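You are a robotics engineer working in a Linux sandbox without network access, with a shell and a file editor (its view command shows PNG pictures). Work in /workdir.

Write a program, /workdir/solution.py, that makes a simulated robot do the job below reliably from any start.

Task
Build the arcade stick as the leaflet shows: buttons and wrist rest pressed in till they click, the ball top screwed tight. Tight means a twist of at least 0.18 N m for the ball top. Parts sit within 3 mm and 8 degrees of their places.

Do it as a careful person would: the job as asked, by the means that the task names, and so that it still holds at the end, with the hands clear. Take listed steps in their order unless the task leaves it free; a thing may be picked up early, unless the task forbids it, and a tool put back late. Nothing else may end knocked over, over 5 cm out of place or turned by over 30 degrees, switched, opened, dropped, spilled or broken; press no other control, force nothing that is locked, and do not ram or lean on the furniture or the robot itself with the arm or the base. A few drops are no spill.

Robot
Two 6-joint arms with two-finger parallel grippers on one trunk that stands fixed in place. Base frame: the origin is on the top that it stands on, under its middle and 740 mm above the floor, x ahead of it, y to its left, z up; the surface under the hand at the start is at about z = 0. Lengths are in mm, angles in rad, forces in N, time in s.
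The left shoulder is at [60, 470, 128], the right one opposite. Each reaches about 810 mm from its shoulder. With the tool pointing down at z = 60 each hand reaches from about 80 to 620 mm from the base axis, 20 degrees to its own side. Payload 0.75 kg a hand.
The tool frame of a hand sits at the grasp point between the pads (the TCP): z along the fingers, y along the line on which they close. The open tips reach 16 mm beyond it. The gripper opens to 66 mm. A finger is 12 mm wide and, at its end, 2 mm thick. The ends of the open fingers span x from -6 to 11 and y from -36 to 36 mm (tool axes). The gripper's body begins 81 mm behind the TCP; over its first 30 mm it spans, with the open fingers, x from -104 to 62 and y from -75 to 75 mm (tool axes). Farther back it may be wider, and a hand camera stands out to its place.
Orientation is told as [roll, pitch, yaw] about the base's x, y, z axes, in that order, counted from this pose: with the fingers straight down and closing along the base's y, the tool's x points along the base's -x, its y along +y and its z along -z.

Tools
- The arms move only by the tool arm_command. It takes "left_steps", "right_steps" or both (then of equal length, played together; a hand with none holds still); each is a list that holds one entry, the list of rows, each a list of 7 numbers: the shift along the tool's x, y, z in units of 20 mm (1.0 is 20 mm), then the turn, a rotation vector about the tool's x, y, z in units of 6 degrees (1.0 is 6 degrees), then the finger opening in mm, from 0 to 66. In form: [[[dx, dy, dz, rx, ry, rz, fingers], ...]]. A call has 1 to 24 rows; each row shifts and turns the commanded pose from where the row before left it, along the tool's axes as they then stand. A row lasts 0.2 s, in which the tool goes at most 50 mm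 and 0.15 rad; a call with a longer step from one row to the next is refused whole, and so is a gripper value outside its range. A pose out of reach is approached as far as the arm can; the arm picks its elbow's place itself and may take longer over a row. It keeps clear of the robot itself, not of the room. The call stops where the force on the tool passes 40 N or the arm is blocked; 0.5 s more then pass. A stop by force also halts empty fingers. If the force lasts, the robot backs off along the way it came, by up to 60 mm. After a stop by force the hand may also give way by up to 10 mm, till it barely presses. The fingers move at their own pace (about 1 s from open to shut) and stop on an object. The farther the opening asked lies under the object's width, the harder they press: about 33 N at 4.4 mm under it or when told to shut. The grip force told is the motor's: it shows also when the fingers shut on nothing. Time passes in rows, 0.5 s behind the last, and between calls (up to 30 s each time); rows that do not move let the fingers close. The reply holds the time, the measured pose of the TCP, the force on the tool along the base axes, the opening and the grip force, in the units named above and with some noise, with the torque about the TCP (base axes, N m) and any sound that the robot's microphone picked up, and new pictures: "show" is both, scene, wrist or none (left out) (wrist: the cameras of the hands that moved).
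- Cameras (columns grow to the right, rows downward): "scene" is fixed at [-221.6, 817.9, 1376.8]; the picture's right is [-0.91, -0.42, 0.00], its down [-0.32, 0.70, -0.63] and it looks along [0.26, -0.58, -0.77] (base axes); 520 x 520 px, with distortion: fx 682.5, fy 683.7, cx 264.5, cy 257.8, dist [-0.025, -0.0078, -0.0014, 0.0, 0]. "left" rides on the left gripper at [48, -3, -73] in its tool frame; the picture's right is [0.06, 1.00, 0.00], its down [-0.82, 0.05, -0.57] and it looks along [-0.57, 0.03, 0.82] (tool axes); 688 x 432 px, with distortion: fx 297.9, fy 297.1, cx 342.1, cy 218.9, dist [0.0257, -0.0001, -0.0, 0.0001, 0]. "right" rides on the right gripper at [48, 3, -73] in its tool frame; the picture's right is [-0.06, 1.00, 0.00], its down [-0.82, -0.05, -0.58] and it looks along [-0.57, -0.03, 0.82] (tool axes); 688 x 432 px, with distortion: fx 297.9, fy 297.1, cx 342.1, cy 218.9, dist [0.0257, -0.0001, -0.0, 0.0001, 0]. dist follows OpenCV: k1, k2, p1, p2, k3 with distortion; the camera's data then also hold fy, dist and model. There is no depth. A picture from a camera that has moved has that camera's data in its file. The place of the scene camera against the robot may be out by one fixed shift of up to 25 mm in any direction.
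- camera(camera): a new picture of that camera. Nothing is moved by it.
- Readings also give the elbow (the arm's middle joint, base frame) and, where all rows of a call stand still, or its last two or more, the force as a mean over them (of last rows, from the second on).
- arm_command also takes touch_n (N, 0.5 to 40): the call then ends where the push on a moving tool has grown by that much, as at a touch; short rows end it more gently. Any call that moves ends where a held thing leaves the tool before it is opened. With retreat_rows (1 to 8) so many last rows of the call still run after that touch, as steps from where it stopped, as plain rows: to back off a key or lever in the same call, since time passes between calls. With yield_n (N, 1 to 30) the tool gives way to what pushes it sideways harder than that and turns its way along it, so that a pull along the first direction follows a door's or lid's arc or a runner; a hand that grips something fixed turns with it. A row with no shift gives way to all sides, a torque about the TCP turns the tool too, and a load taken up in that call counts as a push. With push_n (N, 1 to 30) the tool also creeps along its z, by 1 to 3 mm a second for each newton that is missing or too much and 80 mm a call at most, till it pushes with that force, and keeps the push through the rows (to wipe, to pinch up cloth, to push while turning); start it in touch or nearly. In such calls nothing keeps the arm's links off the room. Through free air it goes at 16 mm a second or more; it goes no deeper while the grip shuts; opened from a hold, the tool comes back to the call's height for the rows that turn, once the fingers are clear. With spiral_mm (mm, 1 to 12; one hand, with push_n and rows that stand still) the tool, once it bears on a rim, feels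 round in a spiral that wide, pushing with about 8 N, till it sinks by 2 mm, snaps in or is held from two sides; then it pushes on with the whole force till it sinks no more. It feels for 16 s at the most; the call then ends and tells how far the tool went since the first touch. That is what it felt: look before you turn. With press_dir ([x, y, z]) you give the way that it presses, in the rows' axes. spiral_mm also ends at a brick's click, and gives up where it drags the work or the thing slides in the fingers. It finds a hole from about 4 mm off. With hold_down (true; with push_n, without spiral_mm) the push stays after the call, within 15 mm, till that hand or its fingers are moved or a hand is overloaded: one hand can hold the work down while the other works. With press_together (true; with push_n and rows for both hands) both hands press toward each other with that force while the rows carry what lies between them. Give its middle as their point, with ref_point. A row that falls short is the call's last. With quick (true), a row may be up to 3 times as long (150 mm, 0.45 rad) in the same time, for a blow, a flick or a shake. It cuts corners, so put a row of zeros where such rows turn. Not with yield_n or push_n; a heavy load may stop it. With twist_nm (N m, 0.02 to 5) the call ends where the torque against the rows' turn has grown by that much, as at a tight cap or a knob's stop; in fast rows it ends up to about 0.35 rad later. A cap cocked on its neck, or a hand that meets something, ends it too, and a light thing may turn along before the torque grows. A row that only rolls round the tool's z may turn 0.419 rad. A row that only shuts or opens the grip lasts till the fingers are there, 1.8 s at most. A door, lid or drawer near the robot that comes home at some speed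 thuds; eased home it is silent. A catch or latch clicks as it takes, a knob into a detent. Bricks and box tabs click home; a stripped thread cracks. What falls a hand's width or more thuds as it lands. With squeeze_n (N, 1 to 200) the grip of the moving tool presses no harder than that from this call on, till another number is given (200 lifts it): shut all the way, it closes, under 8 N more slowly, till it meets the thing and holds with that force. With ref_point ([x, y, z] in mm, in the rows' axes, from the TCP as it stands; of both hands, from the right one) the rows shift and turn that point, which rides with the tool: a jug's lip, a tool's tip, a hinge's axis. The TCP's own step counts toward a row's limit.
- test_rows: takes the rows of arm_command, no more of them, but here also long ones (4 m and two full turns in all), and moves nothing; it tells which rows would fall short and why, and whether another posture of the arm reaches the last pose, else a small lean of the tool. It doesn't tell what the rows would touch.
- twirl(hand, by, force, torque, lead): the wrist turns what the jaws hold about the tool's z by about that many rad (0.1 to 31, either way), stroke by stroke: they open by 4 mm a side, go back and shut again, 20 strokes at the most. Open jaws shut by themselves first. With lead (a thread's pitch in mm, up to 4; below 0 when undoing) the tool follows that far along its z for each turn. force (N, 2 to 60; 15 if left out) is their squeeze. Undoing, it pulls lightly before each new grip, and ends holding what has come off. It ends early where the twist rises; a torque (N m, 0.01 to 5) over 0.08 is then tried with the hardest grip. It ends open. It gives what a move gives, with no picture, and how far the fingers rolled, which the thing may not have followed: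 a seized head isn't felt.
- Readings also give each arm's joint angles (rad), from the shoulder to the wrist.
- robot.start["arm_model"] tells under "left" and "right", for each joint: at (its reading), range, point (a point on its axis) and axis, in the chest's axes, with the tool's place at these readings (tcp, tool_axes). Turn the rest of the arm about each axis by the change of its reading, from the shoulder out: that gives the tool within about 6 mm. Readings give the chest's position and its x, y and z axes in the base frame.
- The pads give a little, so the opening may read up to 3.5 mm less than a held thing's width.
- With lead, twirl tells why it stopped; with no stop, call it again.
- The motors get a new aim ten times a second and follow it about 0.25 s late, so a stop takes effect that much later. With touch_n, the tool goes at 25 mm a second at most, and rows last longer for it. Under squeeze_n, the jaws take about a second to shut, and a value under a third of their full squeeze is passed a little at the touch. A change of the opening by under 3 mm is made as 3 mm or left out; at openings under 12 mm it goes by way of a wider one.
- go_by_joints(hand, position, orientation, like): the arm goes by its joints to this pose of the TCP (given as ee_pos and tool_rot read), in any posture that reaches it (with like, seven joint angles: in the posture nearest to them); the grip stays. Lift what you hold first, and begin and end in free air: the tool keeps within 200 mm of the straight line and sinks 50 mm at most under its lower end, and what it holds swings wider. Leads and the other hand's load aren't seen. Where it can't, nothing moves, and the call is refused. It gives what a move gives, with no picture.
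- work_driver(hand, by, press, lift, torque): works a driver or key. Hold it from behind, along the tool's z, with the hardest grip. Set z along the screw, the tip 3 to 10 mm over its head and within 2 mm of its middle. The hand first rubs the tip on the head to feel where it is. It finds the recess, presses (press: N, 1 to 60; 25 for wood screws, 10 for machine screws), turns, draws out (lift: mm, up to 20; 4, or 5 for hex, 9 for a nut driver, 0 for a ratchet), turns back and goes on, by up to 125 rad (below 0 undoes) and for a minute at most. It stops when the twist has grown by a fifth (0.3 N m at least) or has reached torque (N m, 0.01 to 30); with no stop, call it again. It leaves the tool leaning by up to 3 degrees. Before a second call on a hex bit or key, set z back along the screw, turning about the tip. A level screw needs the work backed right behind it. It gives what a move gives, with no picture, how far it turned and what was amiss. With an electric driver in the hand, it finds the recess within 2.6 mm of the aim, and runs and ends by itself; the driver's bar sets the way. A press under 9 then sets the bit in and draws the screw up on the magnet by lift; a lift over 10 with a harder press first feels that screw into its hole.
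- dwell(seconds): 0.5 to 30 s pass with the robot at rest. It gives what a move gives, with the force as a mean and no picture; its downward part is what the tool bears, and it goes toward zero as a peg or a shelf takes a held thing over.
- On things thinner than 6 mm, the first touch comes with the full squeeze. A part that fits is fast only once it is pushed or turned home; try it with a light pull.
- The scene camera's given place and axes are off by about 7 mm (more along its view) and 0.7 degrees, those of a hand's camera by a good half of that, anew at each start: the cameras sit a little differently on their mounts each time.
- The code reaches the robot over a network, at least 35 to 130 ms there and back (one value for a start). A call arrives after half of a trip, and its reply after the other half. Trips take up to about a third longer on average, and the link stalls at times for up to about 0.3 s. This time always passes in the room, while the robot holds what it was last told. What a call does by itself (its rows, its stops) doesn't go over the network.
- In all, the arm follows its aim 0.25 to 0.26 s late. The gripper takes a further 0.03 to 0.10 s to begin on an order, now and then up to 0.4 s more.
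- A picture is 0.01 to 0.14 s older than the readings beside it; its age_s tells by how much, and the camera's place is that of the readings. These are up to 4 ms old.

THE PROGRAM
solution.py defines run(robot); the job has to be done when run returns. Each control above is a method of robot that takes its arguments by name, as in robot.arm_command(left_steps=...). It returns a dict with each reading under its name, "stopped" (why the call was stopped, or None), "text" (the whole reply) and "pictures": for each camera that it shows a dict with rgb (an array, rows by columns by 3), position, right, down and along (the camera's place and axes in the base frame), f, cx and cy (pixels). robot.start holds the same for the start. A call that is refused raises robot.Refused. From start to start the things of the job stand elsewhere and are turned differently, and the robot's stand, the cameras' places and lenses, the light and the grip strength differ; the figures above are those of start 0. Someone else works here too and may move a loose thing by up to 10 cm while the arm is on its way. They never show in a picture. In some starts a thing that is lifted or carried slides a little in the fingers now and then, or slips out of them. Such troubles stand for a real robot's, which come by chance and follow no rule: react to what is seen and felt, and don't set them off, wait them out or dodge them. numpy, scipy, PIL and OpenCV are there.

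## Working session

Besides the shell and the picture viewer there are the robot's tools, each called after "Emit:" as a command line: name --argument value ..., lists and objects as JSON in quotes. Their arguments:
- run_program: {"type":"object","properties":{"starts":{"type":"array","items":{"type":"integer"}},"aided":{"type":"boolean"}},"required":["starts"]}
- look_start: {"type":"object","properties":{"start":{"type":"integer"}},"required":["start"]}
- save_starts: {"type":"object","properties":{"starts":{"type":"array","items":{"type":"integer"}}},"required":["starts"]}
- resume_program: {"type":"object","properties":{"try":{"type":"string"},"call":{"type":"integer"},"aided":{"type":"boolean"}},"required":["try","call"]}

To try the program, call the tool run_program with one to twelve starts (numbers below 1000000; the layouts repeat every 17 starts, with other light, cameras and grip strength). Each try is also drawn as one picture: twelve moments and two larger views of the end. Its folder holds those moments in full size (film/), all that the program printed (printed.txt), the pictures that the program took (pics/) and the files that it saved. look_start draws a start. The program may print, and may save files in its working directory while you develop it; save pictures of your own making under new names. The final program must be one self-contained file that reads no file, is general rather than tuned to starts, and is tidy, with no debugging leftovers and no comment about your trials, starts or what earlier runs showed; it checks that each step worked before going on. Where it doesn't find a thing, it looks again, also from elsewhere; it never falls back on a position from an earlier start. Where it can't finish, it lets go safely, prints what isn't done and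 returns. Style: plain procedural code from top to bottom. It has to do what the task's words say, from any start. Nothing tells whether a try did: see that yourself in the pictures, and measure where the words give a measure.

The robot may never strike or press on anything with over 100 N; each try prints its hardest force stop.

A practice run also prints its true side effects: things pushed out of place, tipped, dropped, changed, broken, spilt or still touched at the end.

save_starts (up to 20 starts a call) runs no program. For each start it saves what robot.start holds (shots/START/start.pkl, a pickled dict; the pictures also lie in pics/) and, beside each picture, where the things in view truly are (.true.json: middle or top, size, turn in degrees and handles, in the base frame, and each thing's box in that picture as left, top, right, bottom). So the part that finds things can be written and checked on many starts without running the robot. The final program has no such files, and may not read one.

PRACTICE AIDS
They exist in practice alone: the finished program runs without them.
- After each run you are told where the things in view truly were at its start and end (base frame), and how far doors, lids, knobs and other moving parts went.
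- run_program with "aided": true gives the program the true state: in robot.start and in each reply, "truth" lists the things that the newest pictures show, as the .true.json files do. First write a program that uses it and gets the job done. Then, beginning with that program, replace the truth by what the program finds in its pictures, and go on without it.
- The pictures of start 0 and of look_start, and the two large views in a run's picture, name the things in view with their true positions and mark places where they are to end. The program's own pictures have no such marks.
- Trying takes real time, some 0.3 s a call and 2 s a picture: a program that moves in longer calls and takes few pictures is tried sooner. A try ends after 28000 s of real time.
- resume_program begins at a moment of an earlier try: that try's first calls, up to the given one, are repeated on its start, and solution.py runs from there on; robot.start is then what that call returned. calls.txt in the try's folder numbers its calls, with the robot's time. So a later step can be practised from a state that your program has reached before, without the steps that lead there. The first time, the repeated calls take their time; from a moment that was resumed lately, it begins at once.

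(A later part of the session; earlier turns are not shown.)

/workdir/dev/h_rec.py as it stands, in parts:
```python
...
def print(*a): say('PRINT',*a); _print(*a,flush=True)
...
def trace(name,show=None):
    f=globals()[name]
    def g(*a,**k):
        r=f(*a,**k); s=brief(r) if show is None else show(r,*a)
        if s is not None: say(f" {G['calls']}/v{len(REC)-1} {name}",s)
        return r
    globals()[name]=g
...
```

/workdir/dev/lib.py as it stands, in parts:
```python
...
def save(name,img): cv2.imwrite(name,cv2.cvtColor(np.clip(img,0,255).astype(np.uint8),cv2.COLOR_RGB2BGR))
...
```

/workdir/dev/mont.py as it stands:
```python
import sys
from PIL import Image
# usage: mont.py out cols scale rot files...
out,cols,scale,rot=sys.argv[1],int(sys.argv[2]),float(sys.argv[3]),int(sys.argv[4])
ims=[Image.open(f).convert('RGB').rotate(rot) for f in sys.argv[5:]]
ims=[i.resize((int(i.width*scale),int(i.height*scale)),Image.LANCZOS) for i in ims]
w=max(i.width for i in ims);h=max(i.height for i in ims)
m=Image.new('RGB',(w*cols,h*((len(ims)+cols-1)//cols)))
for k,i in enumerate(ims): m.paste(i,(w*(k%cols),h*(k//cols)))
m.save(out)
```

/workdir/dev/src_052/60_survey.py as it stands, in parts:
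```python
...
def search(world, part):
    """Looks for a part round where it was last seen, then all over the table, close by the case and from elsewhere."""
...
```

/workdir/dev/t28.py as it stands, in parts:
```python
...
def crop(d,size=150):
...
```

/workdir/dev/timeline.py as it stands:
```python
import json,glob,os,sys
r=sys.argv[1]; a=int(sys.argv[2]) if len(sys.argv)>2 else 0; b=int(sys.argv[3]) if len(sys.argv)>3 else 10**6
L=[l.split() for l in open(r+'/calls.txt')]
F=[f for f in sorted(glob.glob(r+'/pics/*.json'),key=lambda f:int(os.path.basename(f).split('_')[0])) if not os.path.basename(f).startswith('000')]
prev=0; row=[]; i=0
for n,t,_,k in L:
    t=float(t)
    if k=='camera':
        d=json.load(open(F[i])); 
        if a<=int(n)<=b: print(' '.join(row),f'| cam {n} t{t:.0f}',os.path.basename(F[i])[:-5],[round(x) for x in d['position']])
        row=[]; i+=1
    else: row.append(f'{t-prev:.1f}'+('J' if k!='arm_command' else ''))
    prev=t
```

```bash
cd /workdir && cat > dev/t43.py <<'E'
import glob,re
import numpy as np
for f in sorted(glob.glob('/workdir/runs/0[4-6]*/trace.txt')):
    L=open(f).read().splitlines()
    for i,l in enumerate(L):
        if 'inspect_ball' in l:
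            a=[x for x in L[max(0,i-9):i] if 'measure_hold' in x]; b=[x for x in L[i+1:i+3] if 'measure_hold' in x]; p=[x for x in L[max(0,i-12):i] if ' pick ' in x]
            g=lambda s:np.array(re.search(r'\[([^\]]*)\]',s).group(1).split(),float) if '[' in s else None
            try: print(f[14:26],p[-1].split()[3],'pick',g(p[-1]),'show',g(a[-1]),'after-show',(g(b[0])-g(a[-1])).round(1))
            except Exception as e: print(f[14:26],l[:60])
E
python3 dev/t43.py; grep -n -B14 -A3 "slipped" runs/051_start192/trace.txt | cut -c1-200; grep -n -B6 -A2 "slipped" runs/056_start178/trace.txt runs/041_start144/trace.txt | cut -c1-220
```

```text
040_start138 w32.6 pick [-0.   0.   5.4] show [-0.  -0.   4.9] after-show [-0.1  0.1  0.4]
040_start138 w32.8 pick [0.8 0.  7.3] show [0.7 0.  6.5] after-show [1.4 0.  0.7]
040_start139 w32.9 pick [-0.3  0.   6.4] show [-0.4 -0.1  6.1] after-show [1.  0.  0.6]
040_start141 w32.6 pick [-0.7  0.   7.1] show [-0.3  0.   6.3] after-show [ 0.  -0.  -0.2]
040_start143 w32.8 pick [-0.5  0.   6.6] show [-0.2 -0.   6.4] after-show [-0.1 -0.1  0.2]
041_start144 w32.8 pick [-0.6  0.   7.2] show [-0.1 -0.   6.3] after-show [ 0.2  0.  -0.3]
041_start147 w32.8 pick [-0.3  0.   6.5] show [-0.4 -0.   5.8] after-show [ 0.  -0.1  0.3]
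041_start148 w33.1 pick [0.7 0.  6.7] show [ 1.6 -0.   6.2] after-show [-2.3 -0.1  4.5]
041_start148  585/v67 inspect_ball True [-1.1 -0.   6.2]z[0.09, -0.01, -1
041_start148 w32.7 pick [-0.3  0.   5.4] show [-0.1  0.   4.8] after-show [-1.  -0.   3.7]
041_start151 w32.5 pick [-0.6  0.   5.3] show [-0.5  0.   5.1] after-show [-0.1 -0.   0.3]
041_start151 w32.5 pick [-1.3  0.   6.2] show [-1.  -0.1  4.9] after-show [ 0.1 -0.1 -0.1]
042_start153 w32.9 pick [0.  0.  6.3] show [0.7 0.  4.8] after-show [ 0.1 -0.1 -0.1]
042_start162 w32.8 pick [-1.   0.   5.6] show [-0.3  0.   3.9] after-show [ 0.  -0.1  0.4]
042_start163 w32.7 pick [0.3 0.  6. ] show [0.8 0.2 4.6] after-show [ 0.1 -0.2  0.2]
042_start163 w33.2 pick [0.9 0.  7.9] show [1.4 0.2 6.6] after-show [ 0.1 -0.1  0.1]
044_start166 w32.9 pick [-0.3  0.   5.8] show [0.8 0.1 4.4] after-show [ 0.1 -0.1  0. ]
045_start154 w32.8 pick [0.2 0.  7.4] show [1.6 0.1 9.7] after-show [-0.2  0.   0.6]
045_start159 w33.1 pick [-0.6  0.   6.4] show [0.1 0.1 4.9] after-show [-0.5  0.1  0.6]
045_start167 w32.9 pick [0.7 0.  6.6] show [1.8 0.1 4.9] after-show [ 0.  -0.1  0. ]
046_start169 w33.2 pick [-0.2  0.   6.4] show [0.5 0.1 4.8] after-show [ 0.  -0.1  0. ]
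046_start170 w33.1 pick [-0.3  0.   6.1] show [0.3 0.1 4.9] after-show [ 0.  -0.1 -0.1]
046_start174 w32.7 pick [-0.4  0.   6.7] show [0.6 0.  5.1] after-show [ 0.  -0.   0.1]
046_start183 w33.1 pick [0.8 0.  6.9] show [1.2 0.1 6. ] after-show [0.1 0.  0. ]
047_start172 w33.0 pick [0.5 0.  6.4] show [1.3 0.1 4.5] after-show [ 0.1 -0.1  0.1]
047_start175 w33.1 pick [-1.5  0.   6.7] show [-0.7  0.2  5.2] after-show [ 0.  -0.1  0.2]
047_start178 w32.6 pick [-1.3  0.   5.7] show [-0.5  0.   4.6] after-show [ 0.3 -0.   0.7]
047_start179 w32.8 pick [-1.   0.   5.9] show [-1.5 -0.1  4.9] after-show [-0.5 -0.1  0.8]
047_start179 w32.8 pick [-0.9  0.   6.1] show [-0.4 -0.   4.6] after-show [-0.2 -0.1  0.6]
048_start171 w32.8 pick [-0.5  0.   6.2] show [0.5 0.1 4.4] after-show [-0.1 -0.1  0.2]
048_start173  984/v223 inspect_ball False None
048_start173 w32.7 pick [1.  0.  6.3] show [1.7 0.1 5.3] after-show [ 0.2 -0.2 -0.3]
048_start180  826/v142 inspect_ball False None
048_start180 w32.8 pick [0.8 0.  7.6] show [2.3 0.  6.4] after-show [0.  0.  0.5]
051_start184 w32.8 pick [0.  0.  8.7] show [1.3 0.1 6.7] after-show [ 0.  -0.1  0.2]
051_start184 w33.2 pick [-1.7  0.   5. ] show [-1.2  0.   4.8] after-show [-1.  -0.1  0.2]
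051_start187 w32.8 pick [-0.8  0.   7. ] show [-0.1 -0.   5.7] after-show [ 0.  -0.1  0. ]
051_start187 w32.8 pick [0.3 0.  5.5] show [ 1.  -0.   4.3] after-show [ 0.  -0.1  0. ]
051_start192  734/v112 inspect_ball False None
051_start192 w32.6 pick [-0.4  0.   6.2] show [0.  0.3 4.8] after-show [-0.2 -0.1  0.1]
051_start192 w32.9 pick [0.5 0.  6.8] show [0.5 0.  5.9] after-show [-0.3 -0.1  0.4]
051_start192 w32.6 pick [-0.5  0.   6.5] show [0.2 0.2 5.4] after-show [ 0.  -0.1  0.1]
060_start172 w32.2 pick [1.4 0.  1.9] show [3.1 0.3 1. ] after-show [-0.1 -0.1  0.1]
060_start172 w31.5 pick [2.3 0.  2.7] show [2.9 0.2 1.4] after-show [ 0.1 -0.1 -0.2]
060_start175 w31.4 pick [1.6 0.  2.9] show [2.  0.2 1.3] after-show [ 0.1 -0.2  0. ]
060_start179 w32.1 pick [2.  0.  3.1] show [2.6 0.1 1.7] after-show [-0.5 -0.1  0.8]
060_start179 w31.3 pick [0.3 0.  2.9] show [0.7 0.  1. ] after-show [-0.1 -0.   0.3]
060_start184 w32.8 pick [2.8 0.  2.8] show [2.7 0.1 1.6] after-show [ 0.  -0.1 -0.1]
061_start162 w30.7 pick [0.4 0.  1.7] show [ 1.7  0.1 -1.3] after-show [0.  0.  0.2]
061_start189 w32.6 pick [2.4 0.  3.3] show [3.8 0.1 2.1] after-show [-0.2 -0.2  0.1]
061_start189 w31.1 pick [1.7 0.  1.7] show [2.5 0.1 0.2] after-show [-0.3 -0.1  0.2]
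061_start189 w31.1 pick [2.  0.  2.2] show [ 2.4  0.1 -1.2] after-show [ 0.2 -0.1 -0.4]
061_start192 w31.4 pick [1.1 0.  2.9] show [2.  0.2 1.2] after-show [ 0.2 -0.2 -0.2]
061_start196 w30.8 pick [1.7 0.  2.9] show [3.6 0.1 0. ] after-show [ 0.  -0.1 -0.1]
061_start196 w32.5 pick [2.5 0.  4. ] show [3.1 0.  2. ] after-show [0.  0.  0.4]
246- 710/v108 measure_hold [ 2.  -0.1  4.7]z[0.7, -0.01, -0.72]
247- 710/v108 plan_setting [ 471.6 -428.    18.5]z[0.34, -0.59, -0.73]
248- 714/v108 lower True [ 1.5 -0.5  1.7 -0.1 -0.2  0.1] F[-0.9  0.7  2.5]
249- 717/v108 plan_grasp right [0. 0. 0.] 54.29
250- 719/v109 find_hole 0.00 None
251- 719/v109 look_closely [ 474.9 -432.1   16.2]z[0.01, -0.01, 1.0]
252- 724/v109 pick True w32.9 [-0.8  0.   6.7]z[-0.01, -0.01, -1.0]
253-FAKE 60 [ 206.5 -190.3   50. ]z[0.0, 0.0, 1.0] -168.8 -> [ 233.7 -136.8   50. ]z[0.0, 0.0, 1.0] -174.1
254- 727/v110 measure_hold [0.2 0.1 4.9]z[-0.01, -0.01, -1.0]
255- 727/v110 find_hole 0.00 None
256- 729/v111 find_hole 1.5023632 [ 0.4  0.7 -0.6]
257- 731/v112 find_hole 1.5322297 [ 0.4  0.7 -0.6]
258-   ! 732 arm_command heard: thud
259-   ! 732 arm_command stopped in row 24 (right hand): the held thing left the tool; the commanded pose is now the measured one
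260:PRINT The ball top slipped out of the fingers.
261- 734/v112 inspect_ball False None
262- 734/v112 install False
263- 740/v114 follow_case False
runs/056_start178/trace.txt-3- 47/v17 pick True w26.9 [ 1.6  0.  13.6]z[0.0, -0.0, -1.0]
runs/056_start178/trace.txt-4- 51/v18 measure_hold None
runs/056_start178/trace.txt-5- 52/v19 measure_hold None
runs/056_start178/trace.txt-6- 52/v19 plan_setting [ 474.  -430.3   21.9]z[0.0, -0.0, -1.0]
runs/056_start178/trace.txt-7-   ! 54 arm_command stopped in row 13 (right hand): the held thing left the tool; the commanded pose is now the measured one
runs/056_start178/trace.txt-8- 56/v19 travel FAILED right [ 474.  -430.3   46.9]z[0.0, -0.0, -1.0]
runs/056_start178/trace.txt:9:PRINT The wrist rest slipped out of the fingers.
runs/056_start178/trace.txt-10- 61/v21 follow_case False
runs/056_start178/trace.txt-11- 61/v21 search [ 449.7 -408.8    8. ]z[0.0, 0.0, 1.0]
--
runs/041_start144/trace.txt-158- 489/v64 is_seated True
runs/041_start144/trace.txt-159- 489/v64 make_fast True
runs/041_start144/trace.txt-160-== 10 dust disc call 489 t743 [ 311.  -332.2   28.1]z[0.0, 0.0, 1.0]
runs/041_start144/trace.txt-161- 489/v64 plan_grasp right [ 0.  0. 30.] 58.00
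runs/041_start144/trace.txt-162- 491/v65 look_closely [ 311.1 -332.2   28.4]z[0.0, 0.0, 1.0]
runs/041_start144/trace.txt-163- 497/v65 pick True w33.9 [ 2.2  0.  11. ]z[0.0, -0.0, -1.0]
runs/041_start144/trace.txt:164:PRINT The dust disc slipped out of the fingers.
runs/041_start144/trace.txt-165- 500/v65 install True
runs/041_start144/trace.txt-166- 502/v66 see_case [-0.1 -0.3  0.5] [ 0.   0.1 -0.1]
```

Emit:
run_program --starts '[247,248,249,250]'

```text
start 247: the program ran to its end; ended at 943 s after 635 calls; force stops 0; side effects: none; picture: runs/070_start247/film.png
truly, at the start (base frame, mm): arcade stick case middle [289.0, -146.0, 44.0], turned 86.0 degrees; lever sleeve middle [400.0, -393.0, 13.0], turned 177.0 degrees; dust disc middle [201.0, -343.0, 28.0], turned -94.0 degrees; arcade button middle [225.0, 41.0, 12.0], turned -65.0 degrees; arcade button middle [90.0, 30.0, 12.0], turned 45.0 degrees; arcade button middle [104.0, -156.0, 12.0], turned 25.0 degrees; arcade button middle [178.0, 104.0, 12.0], turned 100.0 degrees; arcade button middle [368.0, 87.0, 12.0], turned 7.0 degrees; arcade button middle [150.0, -59.0, 12.0], turned -86.0 degrees; menu button middle [437.0, 73.0, 12.0], turned -174.0 degrees; menu button middle [440.0, 119.0, 12.0], turned 171.0 degrees; wrist rest middle [452.0, -182.0, 8.0], turned -92.0 degrees; ball top middle [469.0, -312.0, 17.0], turned -105.0 degrees; solid state drive middle [325.0, 232.0, 54.0], turned -90.0 degrees; solid state drive middle [325.0, 275.0, 54.0], turned -90.0 degrees; processor middle [240.0, 255.0, 28.0], turned -90.0 degrees
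truly, at the end (base frame, mm): arcade stick case middle [286.0, -148.0, 44.0], turned 85.0 degrees; lever sleeve middle [271.0, -225.0, 63.0], turned -134.0 degrees; dust disc middle [270.0, -226.0, 51.0], turned -51.0 degrees; arcade button middle [272.0, -127.0, 46.0], turned -49.0 degrees; arcade button middle [302.0, -63.0, 46.0], turned 65.0 degrees; arcade button middle [309.0, -136.0, 46.0], turned -68.0 degrees; arcade button middle [265.0, -55.0, 46.0], turned -36.0 degrees; arcade button middle [299.0, -100.0, 46.0], turned 108.0 degrees; arcade button middle [261.0, -91.0, 46.0], turned -130.0 degrees; menu button middle [215.0, -187.0, 46.0], turned -176.0 degrees; menu button middle [219.0, -150.0, 46.0], turned -114.0 degrees; wrist rest middle [352.0, -154.0, 54.0], turned 85.0 degrees; ball top middle [271.0, -225.0, 93.0], turned 27.0 degrees; memory bar middle [285.0, 405.0, 31.0], turned -90.0 degrees; memory bar middle [285.0, 365.0, 31.0], turned -90.0 degrees; thumb nut middle [277.0, 318.0, 29.0], turned -90.0 degrees
The arcade stick is built. The ball top is tight at 0.27 N m.

start 248: the program ran to its end; ended at 932 s after 598 calls; force stops 0; side effects: none; picture: runs/070_start248/film.png
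truly, at the start (base frame, mm): arcade stick case middle [233.0, -146.0, 44.0], turned 6.0 degrees; lever sleeve middle [245.0, -308.0, 13.0], turned -74.0 degrees; dust disc middle [293.0, -384.0, 28.0], turned -90.0 degrees; arcade button middle [359.0, 54.0, 12.0], turned 6.0 degrees; arcade button middle [93.0, 71.0, 12.0], turned -75.0 degrees; arcade button middle [419.0, 131.0, 12.0], turned 67.0 degrees; arcade button middle [459.0, -24.0, 12.0], turned -54.0 degrees; arcade button middle [191.0, 94.0, 12.0], turned -69.0 degrees; arcade button middle [341.0, 137.0, 12.0], turned -103.0 degrees; menu button middle [278.0, 60.0, 12.0], turned 104.0 degrees; menu button middle [488.0, 179.0, 12.0], turned -97.0 degrees; wrist rest middle [455.0, -173.0, 8.0], turned -91.0 degrees; ball top middle [482.0, -288.0, 16.0], turned -18.0 degrees; solid state drive middle [325.0, 232.0, 54.0], turned -90.0 degrees; solid state drive middle [325.0, 275.0, 54.0], turned -90.0 degrees; peg holder middle [293.0, -384.0, 17.0], turned -90.0 degrees
truly, at the end (base frame, mm): arcade stick case middle [231.0, -148.0, 44.0], turned 7.0 degrees; lever sleeve middle [153.0, -149.0, 63.0], turned -58.0 degrees; dust disc middle [152.0, -149.0, 51.0], turned -61.0 degrees; arcade button middle [249.0, -130.0, 46.0], turned 18.0 degrees; arcade button middle [318.0, -146.0, 46.0], turned -31.0 degrees; arcade button middle [318.0, -108.0, 46.0], turned 169.0 degrees; arcade button middle [248.0, -169.0, 46.0], turned -27.0 degrees; arcade button middle [281.0, -151.0, 46.0], turned -55.0 degrees; arcade button middle [282.0, -112.0, 46.0], turned 80.0 degrees; menu button middle [179.0, -87.0, 46.0], turned 98.0 degrees; menu button middle [216.0, -83.0, 46.0], turned 144.0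 degrees; wrist rest middle [239.0, -214.0, 54.0], turned 7.0 degrees; ball top middle [153.0, -149.0, 93.0], turned -101.0 degrees; memory bar middle [285.0, 405.0, 31.0], turned -90.0 degrees; memory bar middle [285.0, 365.0, 31.0], turned -90.0 degrees; thumb nut middle [277.0, 318.0, 29.0], turned -90.0 degrees
The arcade stick is built. The ball top is tight at 0.29 N m.

start 249: the program ran to its end; ended at 867 s after 586 calls; force stops 0; side effects: none; picture: runs/070_start249/film.png
truly, at the start (base frame, mm): arcade stick case middle [310.0, -150.0, 44.0], turned -90.0 degrees; lever sleeve middle [405.0, -417.0, 13.0], turned 168.0 degrees; dust disc middle [300.0, -349.0, 28.0], turned -83.0 degrees; arcade button middle [259.0, 27.0, 12.0], turned 161.0 degrees; arcade button middle [109.0, -68.0, 12.0], turned -134.0 degrees; arcade button middle [345.0, 82.0, 12.0], turned 139.0 degrees; arcade button middle [443.0, 11.0, 12.0], turned -88.0 degrees; arcade button middle [158.0, 117.0, 12.0], turned 112.0 degrees; arcade button middle [142.0, -145.0, 12.0], turned -51.0 degrees; menu button middle [133.0, 56.0, 12.0], turned -52.0 degrees; menu button middle [437.0, 75.0, 12.0], turned 101.0 degrees; wrist rest middle [457.0, -145.0, 8.0], turned 85.0 degrees; ball top middle [134.0, -215.0, 16.0], turned -26.0 degrees; solid state drive middle [325.0, 232.0, 54.0], turned -90.0 degrees; solid state drive middle [325.0, 275.0, 54.0], turned -90.0 degrees; processor middle [240.0, 255.0, 28.0], turned -90.0 degrees
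truly, at the end (base frame, mm): arcade stick case middle [262.0, -133.0, 44.0], turned -90.0 degrees; dust disc middle [270.0, -56.0, 51.0], turned -65.0 degrees; arcade button middle [278.0, -153.0, 46.0], turned 131.0 degrees; arcade button middle [292.0, -187.0, 46.0], turned -47.0 degrees; arcade button middle [292.0, -224.0, 46.0], turned 154.0 degrees; arcade button middle [240.0, -147.0, 46.0], turned -128.0 degrees; arcade button middle [254.0, -182.0, 46.0], turned 95.0 degrees; arcade button middle [254.0, -219.0, 46.0], turned -130.0 degrees; menu button middle [329.0, -88.0, 46.0], turned 35.0 degrees; menu button middle [329.0, -125.0, 46.0], turned 160.0 degrees; wrist rest middle [196.0, -132.0, 54.0], turned 90.0 degrees; ball top middle [271.0, -55.0, 93.0], turned 26.0 degrees; memory bar middle [285.0, 405.0, 31.0], turned -90.0 degrees; memory bar middle [285.0, 365.0, 31.0], turned -90.0 degrees; thumb nut middle [277.0, 318.0, 29.0], turned -90.0 degrees; solid state drive middle [325.0, 275.0, 54.0], turned -90.0 degrees
The views of the case do not agree; looking again.
The arcade stick is built. The ball top is tight at 0.35 N m.

start 250: the program ran to its end; ended at 933 s after 597 calls; force stops 0; side effects: none; picture: runs/070_start250/film.png
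truly, at the start (base frame, mm): arcade stick case middle [214.0, -134.0, 44.0], turned -110.0 degrees; lever sleeve middle [295.0, -423.0, 13.0], turned 45.0 degrees; dust disc middle [203.0, -365.0, 28.0], turned -92.0 degrees; arcade button middle [138.0, 101.0, 12.0], turned 125.0 degrees; arcade button middle [314.0, 135.0, 12.0], turned -2.0 degrees; arcade button middle [321.0, 73.0, 12.0], turned 63.0 degrees; arcade button middle [249.0, 99.0, 12.0], turned -46.0 degrees; arcade button middle [533.0, 80.0, 12.0], turned -12.0 degrees; arcade button middle [391.0, 141.0, 12.0], turned -168.0 degrees; menu button middle [378.0, 67.0, 12.0], turned 156.0 degrees; menu button middle [439.0, -3.0, 12.0], turned 112.0 degrees; wrist rest middle [432.0, -155.0, 8.0], turned -106.0 degrees; ball top middle [433.0, -305.0, 16.0], turned 174.0 degrees; solid state drive middle [325.0, 232.0, 54.0], turned -90.0 degrees; peg holder middle [203.0, -365.0, 17.0], turned -92.0 degrees; leaflet middle [611.0, -239.0, 133.0], turned -95.0 degrees
truly, at the end (base frame, mm): arcade stick case middle [215.0, -139.0, 44.0], turned -111.0 degrees; lever sleeve middle [250.0, -70.0, 63.0], turned 42.0 degrees; dust disc middle [250.0, -70.0, 51.0], turned -91.0 degrees; arcade button middle [190.0, -182.0, 46.0], turned 96.0 degrees; arcade button middle [176.0, -217.0, 46.0], turned -45.0 degrees; arcade button middle [210.0, -235.0, 46.0], turned 69.0 degrees; arcade button middle [189.0, -144.0, 46.0], turned -125.0 degrees; arcade button middle [222.0, -164.0, 46.0], turned -116.0 degrees; arcade button middle [223.0, -200.0, 46.0], turned 94.0 degrees; menu button middle [293.0, -121.0, 46.0], turned 167.0 degrees; menu button middle [280.0, -156.0, 46.0], turned 141.0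 degrees; wrist rest middle [153.0, -115.0, 54.0], turned -111.0 degrees; ball top middle [250.0, -69.0, 93.0], turned 137.0 degrees; memory bar middle [285.0, 405.0, 31.0], turned -90.0 degrees; memory bar middle [285.0, 365.0, 31.0], turned -90.0 degrees; thumb nut middle [277.0, 318.0, 29.0], turned -90.0 degrees
The arcade stick is built. The ball top is tight at 0.30 N m.
```

Emit:
run_program --starts '[251,252,253,254]'

```text
start 251: the program ran to its end; ended at 1003 s after 641 calls; force stops 0; side effects: none; picture: runs/071_start251/film.png
truly, at the start (base frame, mm): arcade stick case middle [320.0, -164.0, 44.0], turned -91.0 degrees; lever sleeve middle [140.0, -302.0, 13.0], turned -141.0 degrees; dust disc middle [361.0, -377.0, 28.0], turned -108.0 degrees; arcade button middle [469.0, 75.0, 12.0], turned 67.0 degrees; arcade button middle [342.0, 66.0, 12.0], turned -96.0 degrees; arcade button middle [170.0, -136.0, 12.0], turned -159.0 degrees; arcade button middle [456.0, 5.0, 12.0], turned 75.0 degrees; arcade button middle [199.0, 26.0, 12.0], turned -104.0 degrees; arcade button middle [282.0, 16.0, 12.0], turned -17.0 degrees; menu button middle [99.0, 135.0, 12.0], turned 68.0 degrees; menu button middle [518.0, 164.0, 12.0], turned 127.0 degrees; wrist rest middle [457.0, -146.0, 8.0], turned -92.0 degrees; ball top middle [172.0, -244.0, 16.0], turned -23.0 degrees; solid state drive middle [325.0, 232.0, 54.0], turned -90.0 degrees; solid state drive middle [325.0, 275.0, 54.0], turned -90.0 degrees; processor middle [240.0, 255.0, 28.0], turned -90.0 degrees
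truly, at the end (base frame, mm): arcade stick case middle [318.0, -166.0, 44.0], turned -90.0 degrees; lever sleeve middle [325.0, -88.0, 63.0], turned -138.0 degrees; dust disc middle [325.0, -87.0, 51.0], turned -74.0 degrees; arcade button middle [310.0, -215.0, 46.0], turned -24.0 degrees; arcade button middle [310.0, -252.0, 46.0], turned -101.0 degrees; arcade button middle [296.0, -180.0, 46.0], turned 161.0 degrees; arcade button middle [348.0, -257.0, 46.0], turned 108.0 degrees; arcade button middle [334.0, -186.0, 46.0], turned -118.0 degrees; arcade button middle [348.0, -220.0, 46.0], turned -27.0 degrees; menu button middle [385.0, -121.0, 46.0], turned 9.0 degrees; menu button middle [385.0, -158.0, 46.0], turned -131.0 degrees; wrist rest middle [252.0, -166.0, 54.0], turned -90.0 degrees; ball top middle [326.0, -88.0, 93.0], turned 4.0 degrees; memory bar middle [285.0, 405.0, 31.0], turned -90.0 degrees; memory bar middle [285.0, 365.0, 31.0], turned -90.0 degrees; thumb nut middle [277.0, 318.0, 29.0], turned -90.0 degrees
The arcade stick is built. The ball top is tight at 0.35 N m.

start 252: the program ran to its end; ended at 849 s after 583 calls; force stops 0; side effects: none; picture: runs/071_start252/film.png
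truly, at the start (base frame, mm): arcade stick case middle [308.0, -219.0, 44.0], turned -92.0 degrees; lever sleeve middle [222.0, -422.0, 13.0], turned -138.0 degrees; dust disc middle [329.0, -412.0, 28.0], turned -93.0 degrees; arcade button middle [273.0, 17.0, 12.0], turned 128.0 degrees; arcade button middle [552.0, 24.0, 12.0], turned -162.0 degrees; arcade button middle [238.0, 80.0, 12.0], turned -148.0 degrees; arcade button middle [119.0, -210.0, 12.0], turned -128.0 degrees; arcade button middle [357.0, -32.0, 12.0], turned 20.0 degrees; arcade button middle [442.0, -95.0, 12.0], turned 147.0 degrees; menu button middle [84.0, -156.0, 12.0], turned 83.0 degrees; menu button middle [310.0, 96.0, 12.0], turned -102.0 degrees; wrist rest middle [467.0, -244.0, 8.0], turned 104.0 degrees; ball top middle [242.0, -489.0, 16.0], turned 15.0 degrees; solid state drive middle [325.0, 182.0, 54.0], turned -90.0 degrees; peg holder middle [329.0, -412.0, 17.0], turned -93.0 degrees; solid state drive middle [325.0, 225.0, 54.0], turned -90.0 degrees
truly, at the end (base frame, mm): arcade stick case middle [307.0, -220.0, 44.0], turned -91.0 degrees; lever sleeve middle [316.0, -142.0, 63.0], turned -109.0 degrees; dust disc middle [317.0, -143.0, 51.0], turned -94.0 degrees; arcade button middle [298.0, -269.0, 46.0], turned 128.0 degrees; arcade button middle [297.0, -306.0, 46.0], turned -128.0 degrees; arcade button middle [284.0, -233.0, 46.0], turned 168.0 degrees; arcade button middle [335.0, -312.0, 46.0], turned -126.0 degrees; arcade button middle [322.0, -240.0, 46.0], turned 22.0 degrees; arcade button middle [335.0, -275.0, 46.0], turned -166.0 degrees; menu button middle [375.0, -176.0, 46.0], turned 126.0 degrees; menu button middle [374.0, -213.0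, 46.0], turned -42.0 degrees; wrist rest middle [241.0, -218.0, 54.0], turned 89.0 degrees; ball top middle [317.0, -142.0, 93.0], turned 126.0 degrees; memory bar middle [285.0, 355.0, 31.0], turned -90.0 degrees; peg holder middle [327.0, -411.0, 17.0], turned -94.0 degrees; memory bar middle [285.0, 315.0, 31.0], turned -90.0 degrees
The arcade stick is built. The ball top is tight at 0.32 N m.

start 253: the program ran to its end; ended at 896 s after 608 calls; force stops 0; side effects: none; picture: runs/071_start253/film.png
truly, at the start (base frame, mm): arcade stick case middle [302.0, -168.0, 44.0], turned -92.0 degrees; lever sleeve middle [180.0, -285.0, 13.0], turned -26.0 degrees; dust disc middle [320.0, -347.0, 28.0], turned -90.0 degrees; arcade button middle [225.0, 29.0, 12.0], turned -170.0 degrees; arcade button middle [304.0, 11.0, 12.0], turned 177.0 degrees; arcade button middle [363.0, 66.0, 12.0], turned 36.0 degrees; arcade button middle [466.0, 166.0, 12.0], turned 62.0 degrees; arcade button middle [101.0, 39.0, 12.0], turned 141.0 degrees; arcade button middle [161.0, 136.0, 12.0], turned 89.0 degrees; menu button middle [135.0, -67.0, 12.0], turned 64.0 degrees; menu button middle [245.0, 104.0, 12.0], turned -174.0 degrees; wrist rest middle [461.0, -95.0, 8.0], turned -103.0 degrees; ball top middle [368.0, -411.0, 16.0], turned -115.0 degrees; peg holder middle [320.0, -347.0, 17.0], turned -90.0 degrees; solid state drive middle [325.0, 232.0, 54.0], turned -90.0 degrees; solid state drive middle [325.0, 275.0, 54.0], turned -90.0 degrees
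truly, at the end (base frame, mm): arcade stick case middle [300.0, -168.0, 44.0], turned -90.0 degrees; lever sleeve middle [309.0, -91.0, 63.0], turned -159.0 degrees; dust disc middle [308.0, -90.0, 51.0], turned -111.0 degrees; arcade button middle [316.0, -188.0, 46.0], turned 177.0 degrees; arcade button middle [330.0, -223.0, 46.0], turned -168.0 degrees; arcade button middle [278.0, -182.0, 46.0], turned -32.0 degrees; arcade button middle [329.0, -260.0, 46.0], turned 111.0 degrees; arcade button middle [292.0, -217.0, 46.0], turned 162.0 degrees; arcade button middle [291.0, -254.0, 46.0], turned 58.0 degrees; menu button middle [367.0, -124.0, 46.0], turned 140.0 degrees; menu button middle [367.0, -161.0, 46.0], turned -128.0 degrees; wrist rest middle [234.0, -168.0, 54.0], turned -90.0 degrees; ball top middle [309.0, -90.0, 93.0], turned -180.0 degrees; memory bar middle [285.0, 405.0, 31.0], turned -90.0 degrees; memory bar middle [285.0, 365.0, 31.0], turned -90.0 degrees; thumb nut middle [277.0, 318.0, 29.0], turned -90.0 degrees
The arcade stick is built. The ball top is tight at 0.31 N m.

start 254: the program ran to its end; ended at 901 s after 584 calls; force stops 0; side effects: none; picture: runs/071_start254/film.png
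truly, at the start (base frame, mm): arcade stick case middle [290.0, -158.0, 44.0], turned -98.0 degrees; lever sleeve middle [154.0, -142.0, 13.0], turned -138.0 degrees; dust disc middle [386.0, -357.0, 28.0], turned -85.0 degrees; arcade button middle [471.0, 142.0, 12.0], turned 27.0 degrees; arcade button middle [134.0, -51.0, 12.0], turned -72.0 degrees; arcade button middle [445.0, 3.0, 12.0], turned -107.0 degrees; arcade button middle [344.0, 119.0, 12.0], turned 172.0 degrees; arcade button middle [111.0, 104.0, 12.0], turned -119.0 degrees; arcade button middle [183.0, 155.0, 12.0], turned -65.0 degrees; menu button middle [245.0, 101.0, 12.0], turned 110.0 degrees; menu button middle [148.0, 16.0, 12.0], turned 127.0 degrees; wrist rest middle [483.0, -201.0, 8.0], turned -91.0 degrees; ball top middle [162.0, -338.0, 16.0], turned -154.0 degrees; solid state drive middle [325.0, 232.0, 54.0], turned -90.0 degrees; solid state drive middle [325.0, 275.0, 54.0], turned -90.0 degrees; processor middle [240.0, 255.0, 28.0], turned -90.0 degrees
truly, at the end (base frame, mm): arcade stick case middle [286.0, -160.0, 44.0], turned -96.0 degrees; lever sleeve middle [301.0, -83.0, 63.0], turned -89.0 degrees; dust disc middle [300.0, -82.0, 51.0], turned -21.0 degrees; arcade button middle [300.0, -181.0, 46.0], turned -42.0 degrees; arcade button middle [269.0, -245.0, 46.0], turned -25.0 degrees; arcade button middle [307.0, -253.0, 46.0], turned -72.0 degrees; arcade button middle [262.0, -172.0, 46.0], turned 111.0 degrees; arcade button middle [273.0, -208.0, 46.0], turned -116.0 degrees; arcade button middle [310.0, -216.0, 46.0], turned -64.0 degrees; menu button middle [357.0, -122.0, 46.0], turned 79.0 degrees; menu button middle [353.0, -158.0, 46.0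], turned 137.0 degrees; wrist rest middle [220.0, -153.0, 54.0], turned -96.0 degrees; ball top middle [301.0, -83.0, 93.0], turned -161.0 degrees; memory bar middle [285.0, 405.0, 31.0], turned -90.0 degrees; memory bar middle [285.0, 365.0, 31.0], turned -90.0 degrees; thumb nut middle [277.0, 318.0, 29.0], turned -90.0 degrees
The arcade stick is built. The ball top is tight at 0.32 N m.
```

```bash
cd /workdir; python3 dev/timeline.py runs/070_start249 0 80 | cut -c1-120; R=runs/070_start249; ls $R/pics | grep png | head -24 | tr '\n' ' '; python3 dev/timeline.py runs/070_start249 400 500 | cut -c1-150
python3 - <<'E'
from PIL import Image, ImageDraw
import glob
runs=sorted(glob.glob('/workdir/runs/069_*')+glob.glob('/workdir/runs/07[01]_*'))
m=Image.new('RGB',(4*400,3*400))
for k,r in enumerate(runs):
    im=Image.open(sorted(glob.glob(r+'/film/*.png'))[-1]).convert('RGB'); print(r,im.size)
    s=im.width/520; im=im.crop([int(v*s) for v in(230,170,370,310)]).resize((400,400),Image.LANCZOS); ImageDraw.Draw(im).text((5,5),r[-3:],fill='white'); m.paste(im,(400*(k%4),400*(k//4)))
m.save('/workdir/pics/ends.png')
E
```

```text
0.8J 0.7J 2.8 2.8 | cam 5 t7 006_right [344, -161, 353]
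1.4 | cam 7 t9 008_right [346, -90, 353]
1.8 | cam 9 t10 010_right [217, -218, 354]
1.8 | cam 11 t12 013_right [151, -218, 354]
1.8 | cam 13 t14 015_right [190, -107, 354]
1.9 | cam 15 t16 017_right [193, -328, 356]
4.8 | cam 17 t21 020_right [80, -160, 191]
4.4 | cam 19 t26 022_right [311, -466, 223]
5.4 | cam 21 t31 025_right [156, 9, 187]
3.0 5.7 | cam 24 t40 029_left [262, 248, 355]
1.7 | cam 26 t42 031_left [261, 167, 354]
1.4 | cam 28 t43 033_left [212, 97, 355]
1.8 | cam 30 t45 036_left [196, 15, 352]
5.0 | cam 32 t50 039_left [307, 146, 215]
1.5 | cam 34 t52 041_left [398, 66, 185]
3.0 | cam 36 t55 043_left [141, 12, 183]
3.2 10.1 | cam 39 t68 048_right [196, 13, 242]
3.0 | cam 41 t71 050_right [346, -160, 354]
1.2 | cam 43 t72 052_right [345, -90, 354]
1.7 | cam 45 t74 055_right [217, -219, 355]
1.8 | cam 47 t76 057_right [150, -217, 354]
1.7 | cam 49 t78 059_right [189, -107, 354]
2.0 | cam 51 t80 062_right [192, -328, 354]
4.3 | cam 53 t84 064_right [45, -233, 191]
2.7 | cam 55 t87 067_right [144, 4, 247]
4.6 | cam 57 t92 069_right [265, -446, 224]
3.2 5.2 | cam 60 t100 074_left [262, 248, 354]
1.8 | cam 62 t102 076_left [260, 166, 354]
1.3 | cam 64 t103 078_left [211, 96, 357]
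1.8 | cam 66 t105 080_left [196, 14, 354]
5.0 | cam 68 t110 083_left [260, 163, 215]
1.8 | cam 70 t112 085_left [195, 2, 198]
2.0 | cam 72 t114 087_left [375, 140, 219]
3.7 9.9 | cam 75 t128 092_right [138, 22, 242]
16.1 | cam 77 t144 095_right [99, 26, 141]
000_left.png 000_right.png 000_scene.png 006_right.png 008_right.png 010_right.png 013_right.png 015_right.png 017_right.png 020_right.png 022_right.png 025_right.png 029_left.png 031_left.png 033_left.png 036_left.png 039_left.png 041_left.png 043_left.png 048_right.png 050_right.png 052_right.png 055_right.png 057_right.png 1.5 2.3 1.2 1.6 1.9 1.1 3.1 | cam 401 t579 444_right [237, -82, 203]
1.1 1.0 0.9 1.0 1.8 1.2 1.0 1.1 1.2 1.2 1.1 1.2 1.0 1.1 1.0 1.2 0.9 1.0 1.2 1.3 3.0 1.7 | cam 424 t606 468_right [236, -82, 218]
3.8 | cam 426 t610 470_right [259, -368, 157]
1.0 2.2 1.1 1.1 1.6 1.7 1.3 2.6 0.9 | cam 436 t623 480_right [237, -82, 183]
1.1 1.0 1.0 0.9 1.0 1.1 1.0 1.0 1.1 1.2 1.4 1.1 1.0 1.2 1.2 0.9 1.4 1.1 1.0 1.4 2.7 1.4 | cam 459 t650 504_right [238, -82, 200]
3.7 0.9 | cam 462 t654 507_right [90, -211, 136]
1.1 2.1 1.4 1.0 0.9 1.6 1.8 1.0 3.0 4.4 | cam 473 t673 519_right [279, -75, 255]
1.1 | cam 475 t674 521_left [415, 154, 251]
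3.8 | cam 477 t678 523_left [416, 153, 251]
5.5 1.8 | cam 480 t685 526_left [416, 153, 251]
4.5 3.9 | cam 483 t693 530_right [256, -98, 192]
1.1 1.0 0.9 1.0 1.0 0.9 1.0 1.2 0.9 1.2 0.9 4.2 1.3 2.2 1.4 | cam 499 t714 546_right [248, -12, 208]
/workdir/runs/069_start244 (640, 400)
/workdir/runs/069_start245 (640, 400)
/workdir/runs/069_start246 (640, 400)
/workdir/runs/069_start260 (640, 400)
/workdir/runs/070_start247 (640, 400)
/workdir/runs/070_start248 (640, 400)
/workdir/runs/070_start249 (640, 400)
/workdir/runs/070_start250 (640, 400)
/workdir/runs/071_start251 (640, 400)
/workdir/runs/071_start252 (640, 400)
/workdir/runs/071_start253 (640, 400)
/workdir/runs/071_start254 (640, 400)
```

View /workdir/pics/ends.png

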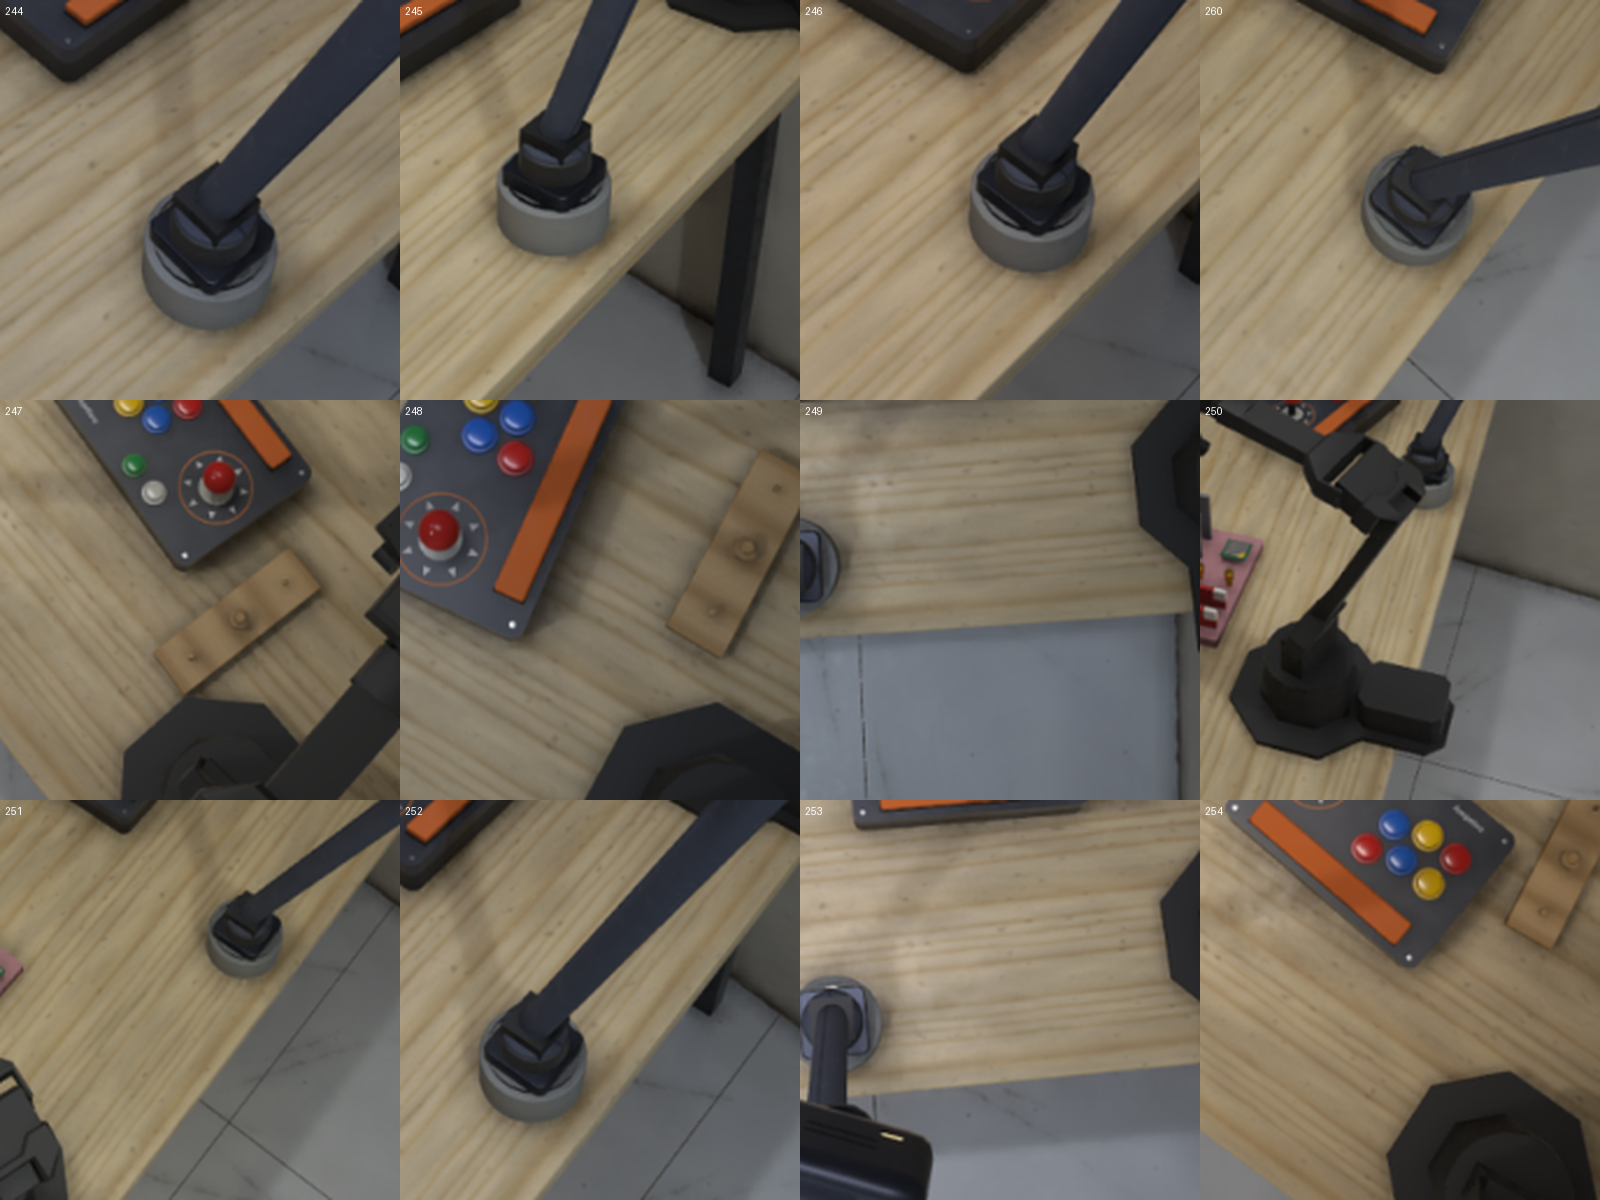

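```bash
cd /workdir && cat > dev/ends.py <<'E'
from PIL import Image, ImageDraw
import glob,sys,cv2,numpy as np
runs=sys.argv[1:]
m=Image.new('RGB',(4*400,400*((len(runs)+3)//4)))
for k,r in enumerate(runs):
    im=Image.open(sorted(glob.glob(r+'/film/*.png'))[-1]).convert('RGB'); a=np.array(im).astype(int); R,G,B=a.transpose(2,0,1)
    y=np.float32((np.minimum(R,G)-B>90)&(R-G<60)); b=np.float32(B-np.maximum(R,G)>45); o=np.float32((R-G>55)&(G-B>25))
    s=cv2.blur(y,(35,35))*cv2.blur(b,(35,35))*(cv2.blur(o,(61,61))+1e-4); cy,cx=np.unravel_index(s.argmax(),s.shape)
    im=im.crop((cx-75,cy-75,cx+75,cy+75)).resize((400,400),Image.LANCZOS); ImageDraw.Draw(im).text((5,5),r[-3:],fill='white'); m.paste(im,(400*(k%4),400*(k//4)))
m.save('/workdir/pics/ends.png')
E
python3 dev/ends.py runs/069_* runs/070_* runs/071_*; R=runs/070_start249/pics; python3 dev/mont.py pics/chk249.png 3 0.75 180 $R/006_right.png $R/050_right.png $R/020_right.png $R/025_right.png $R/036_left.png $R/080_left.png $R/468_right.png $R/504_right.png $R/546_right.png
```

```text
(no output)
```

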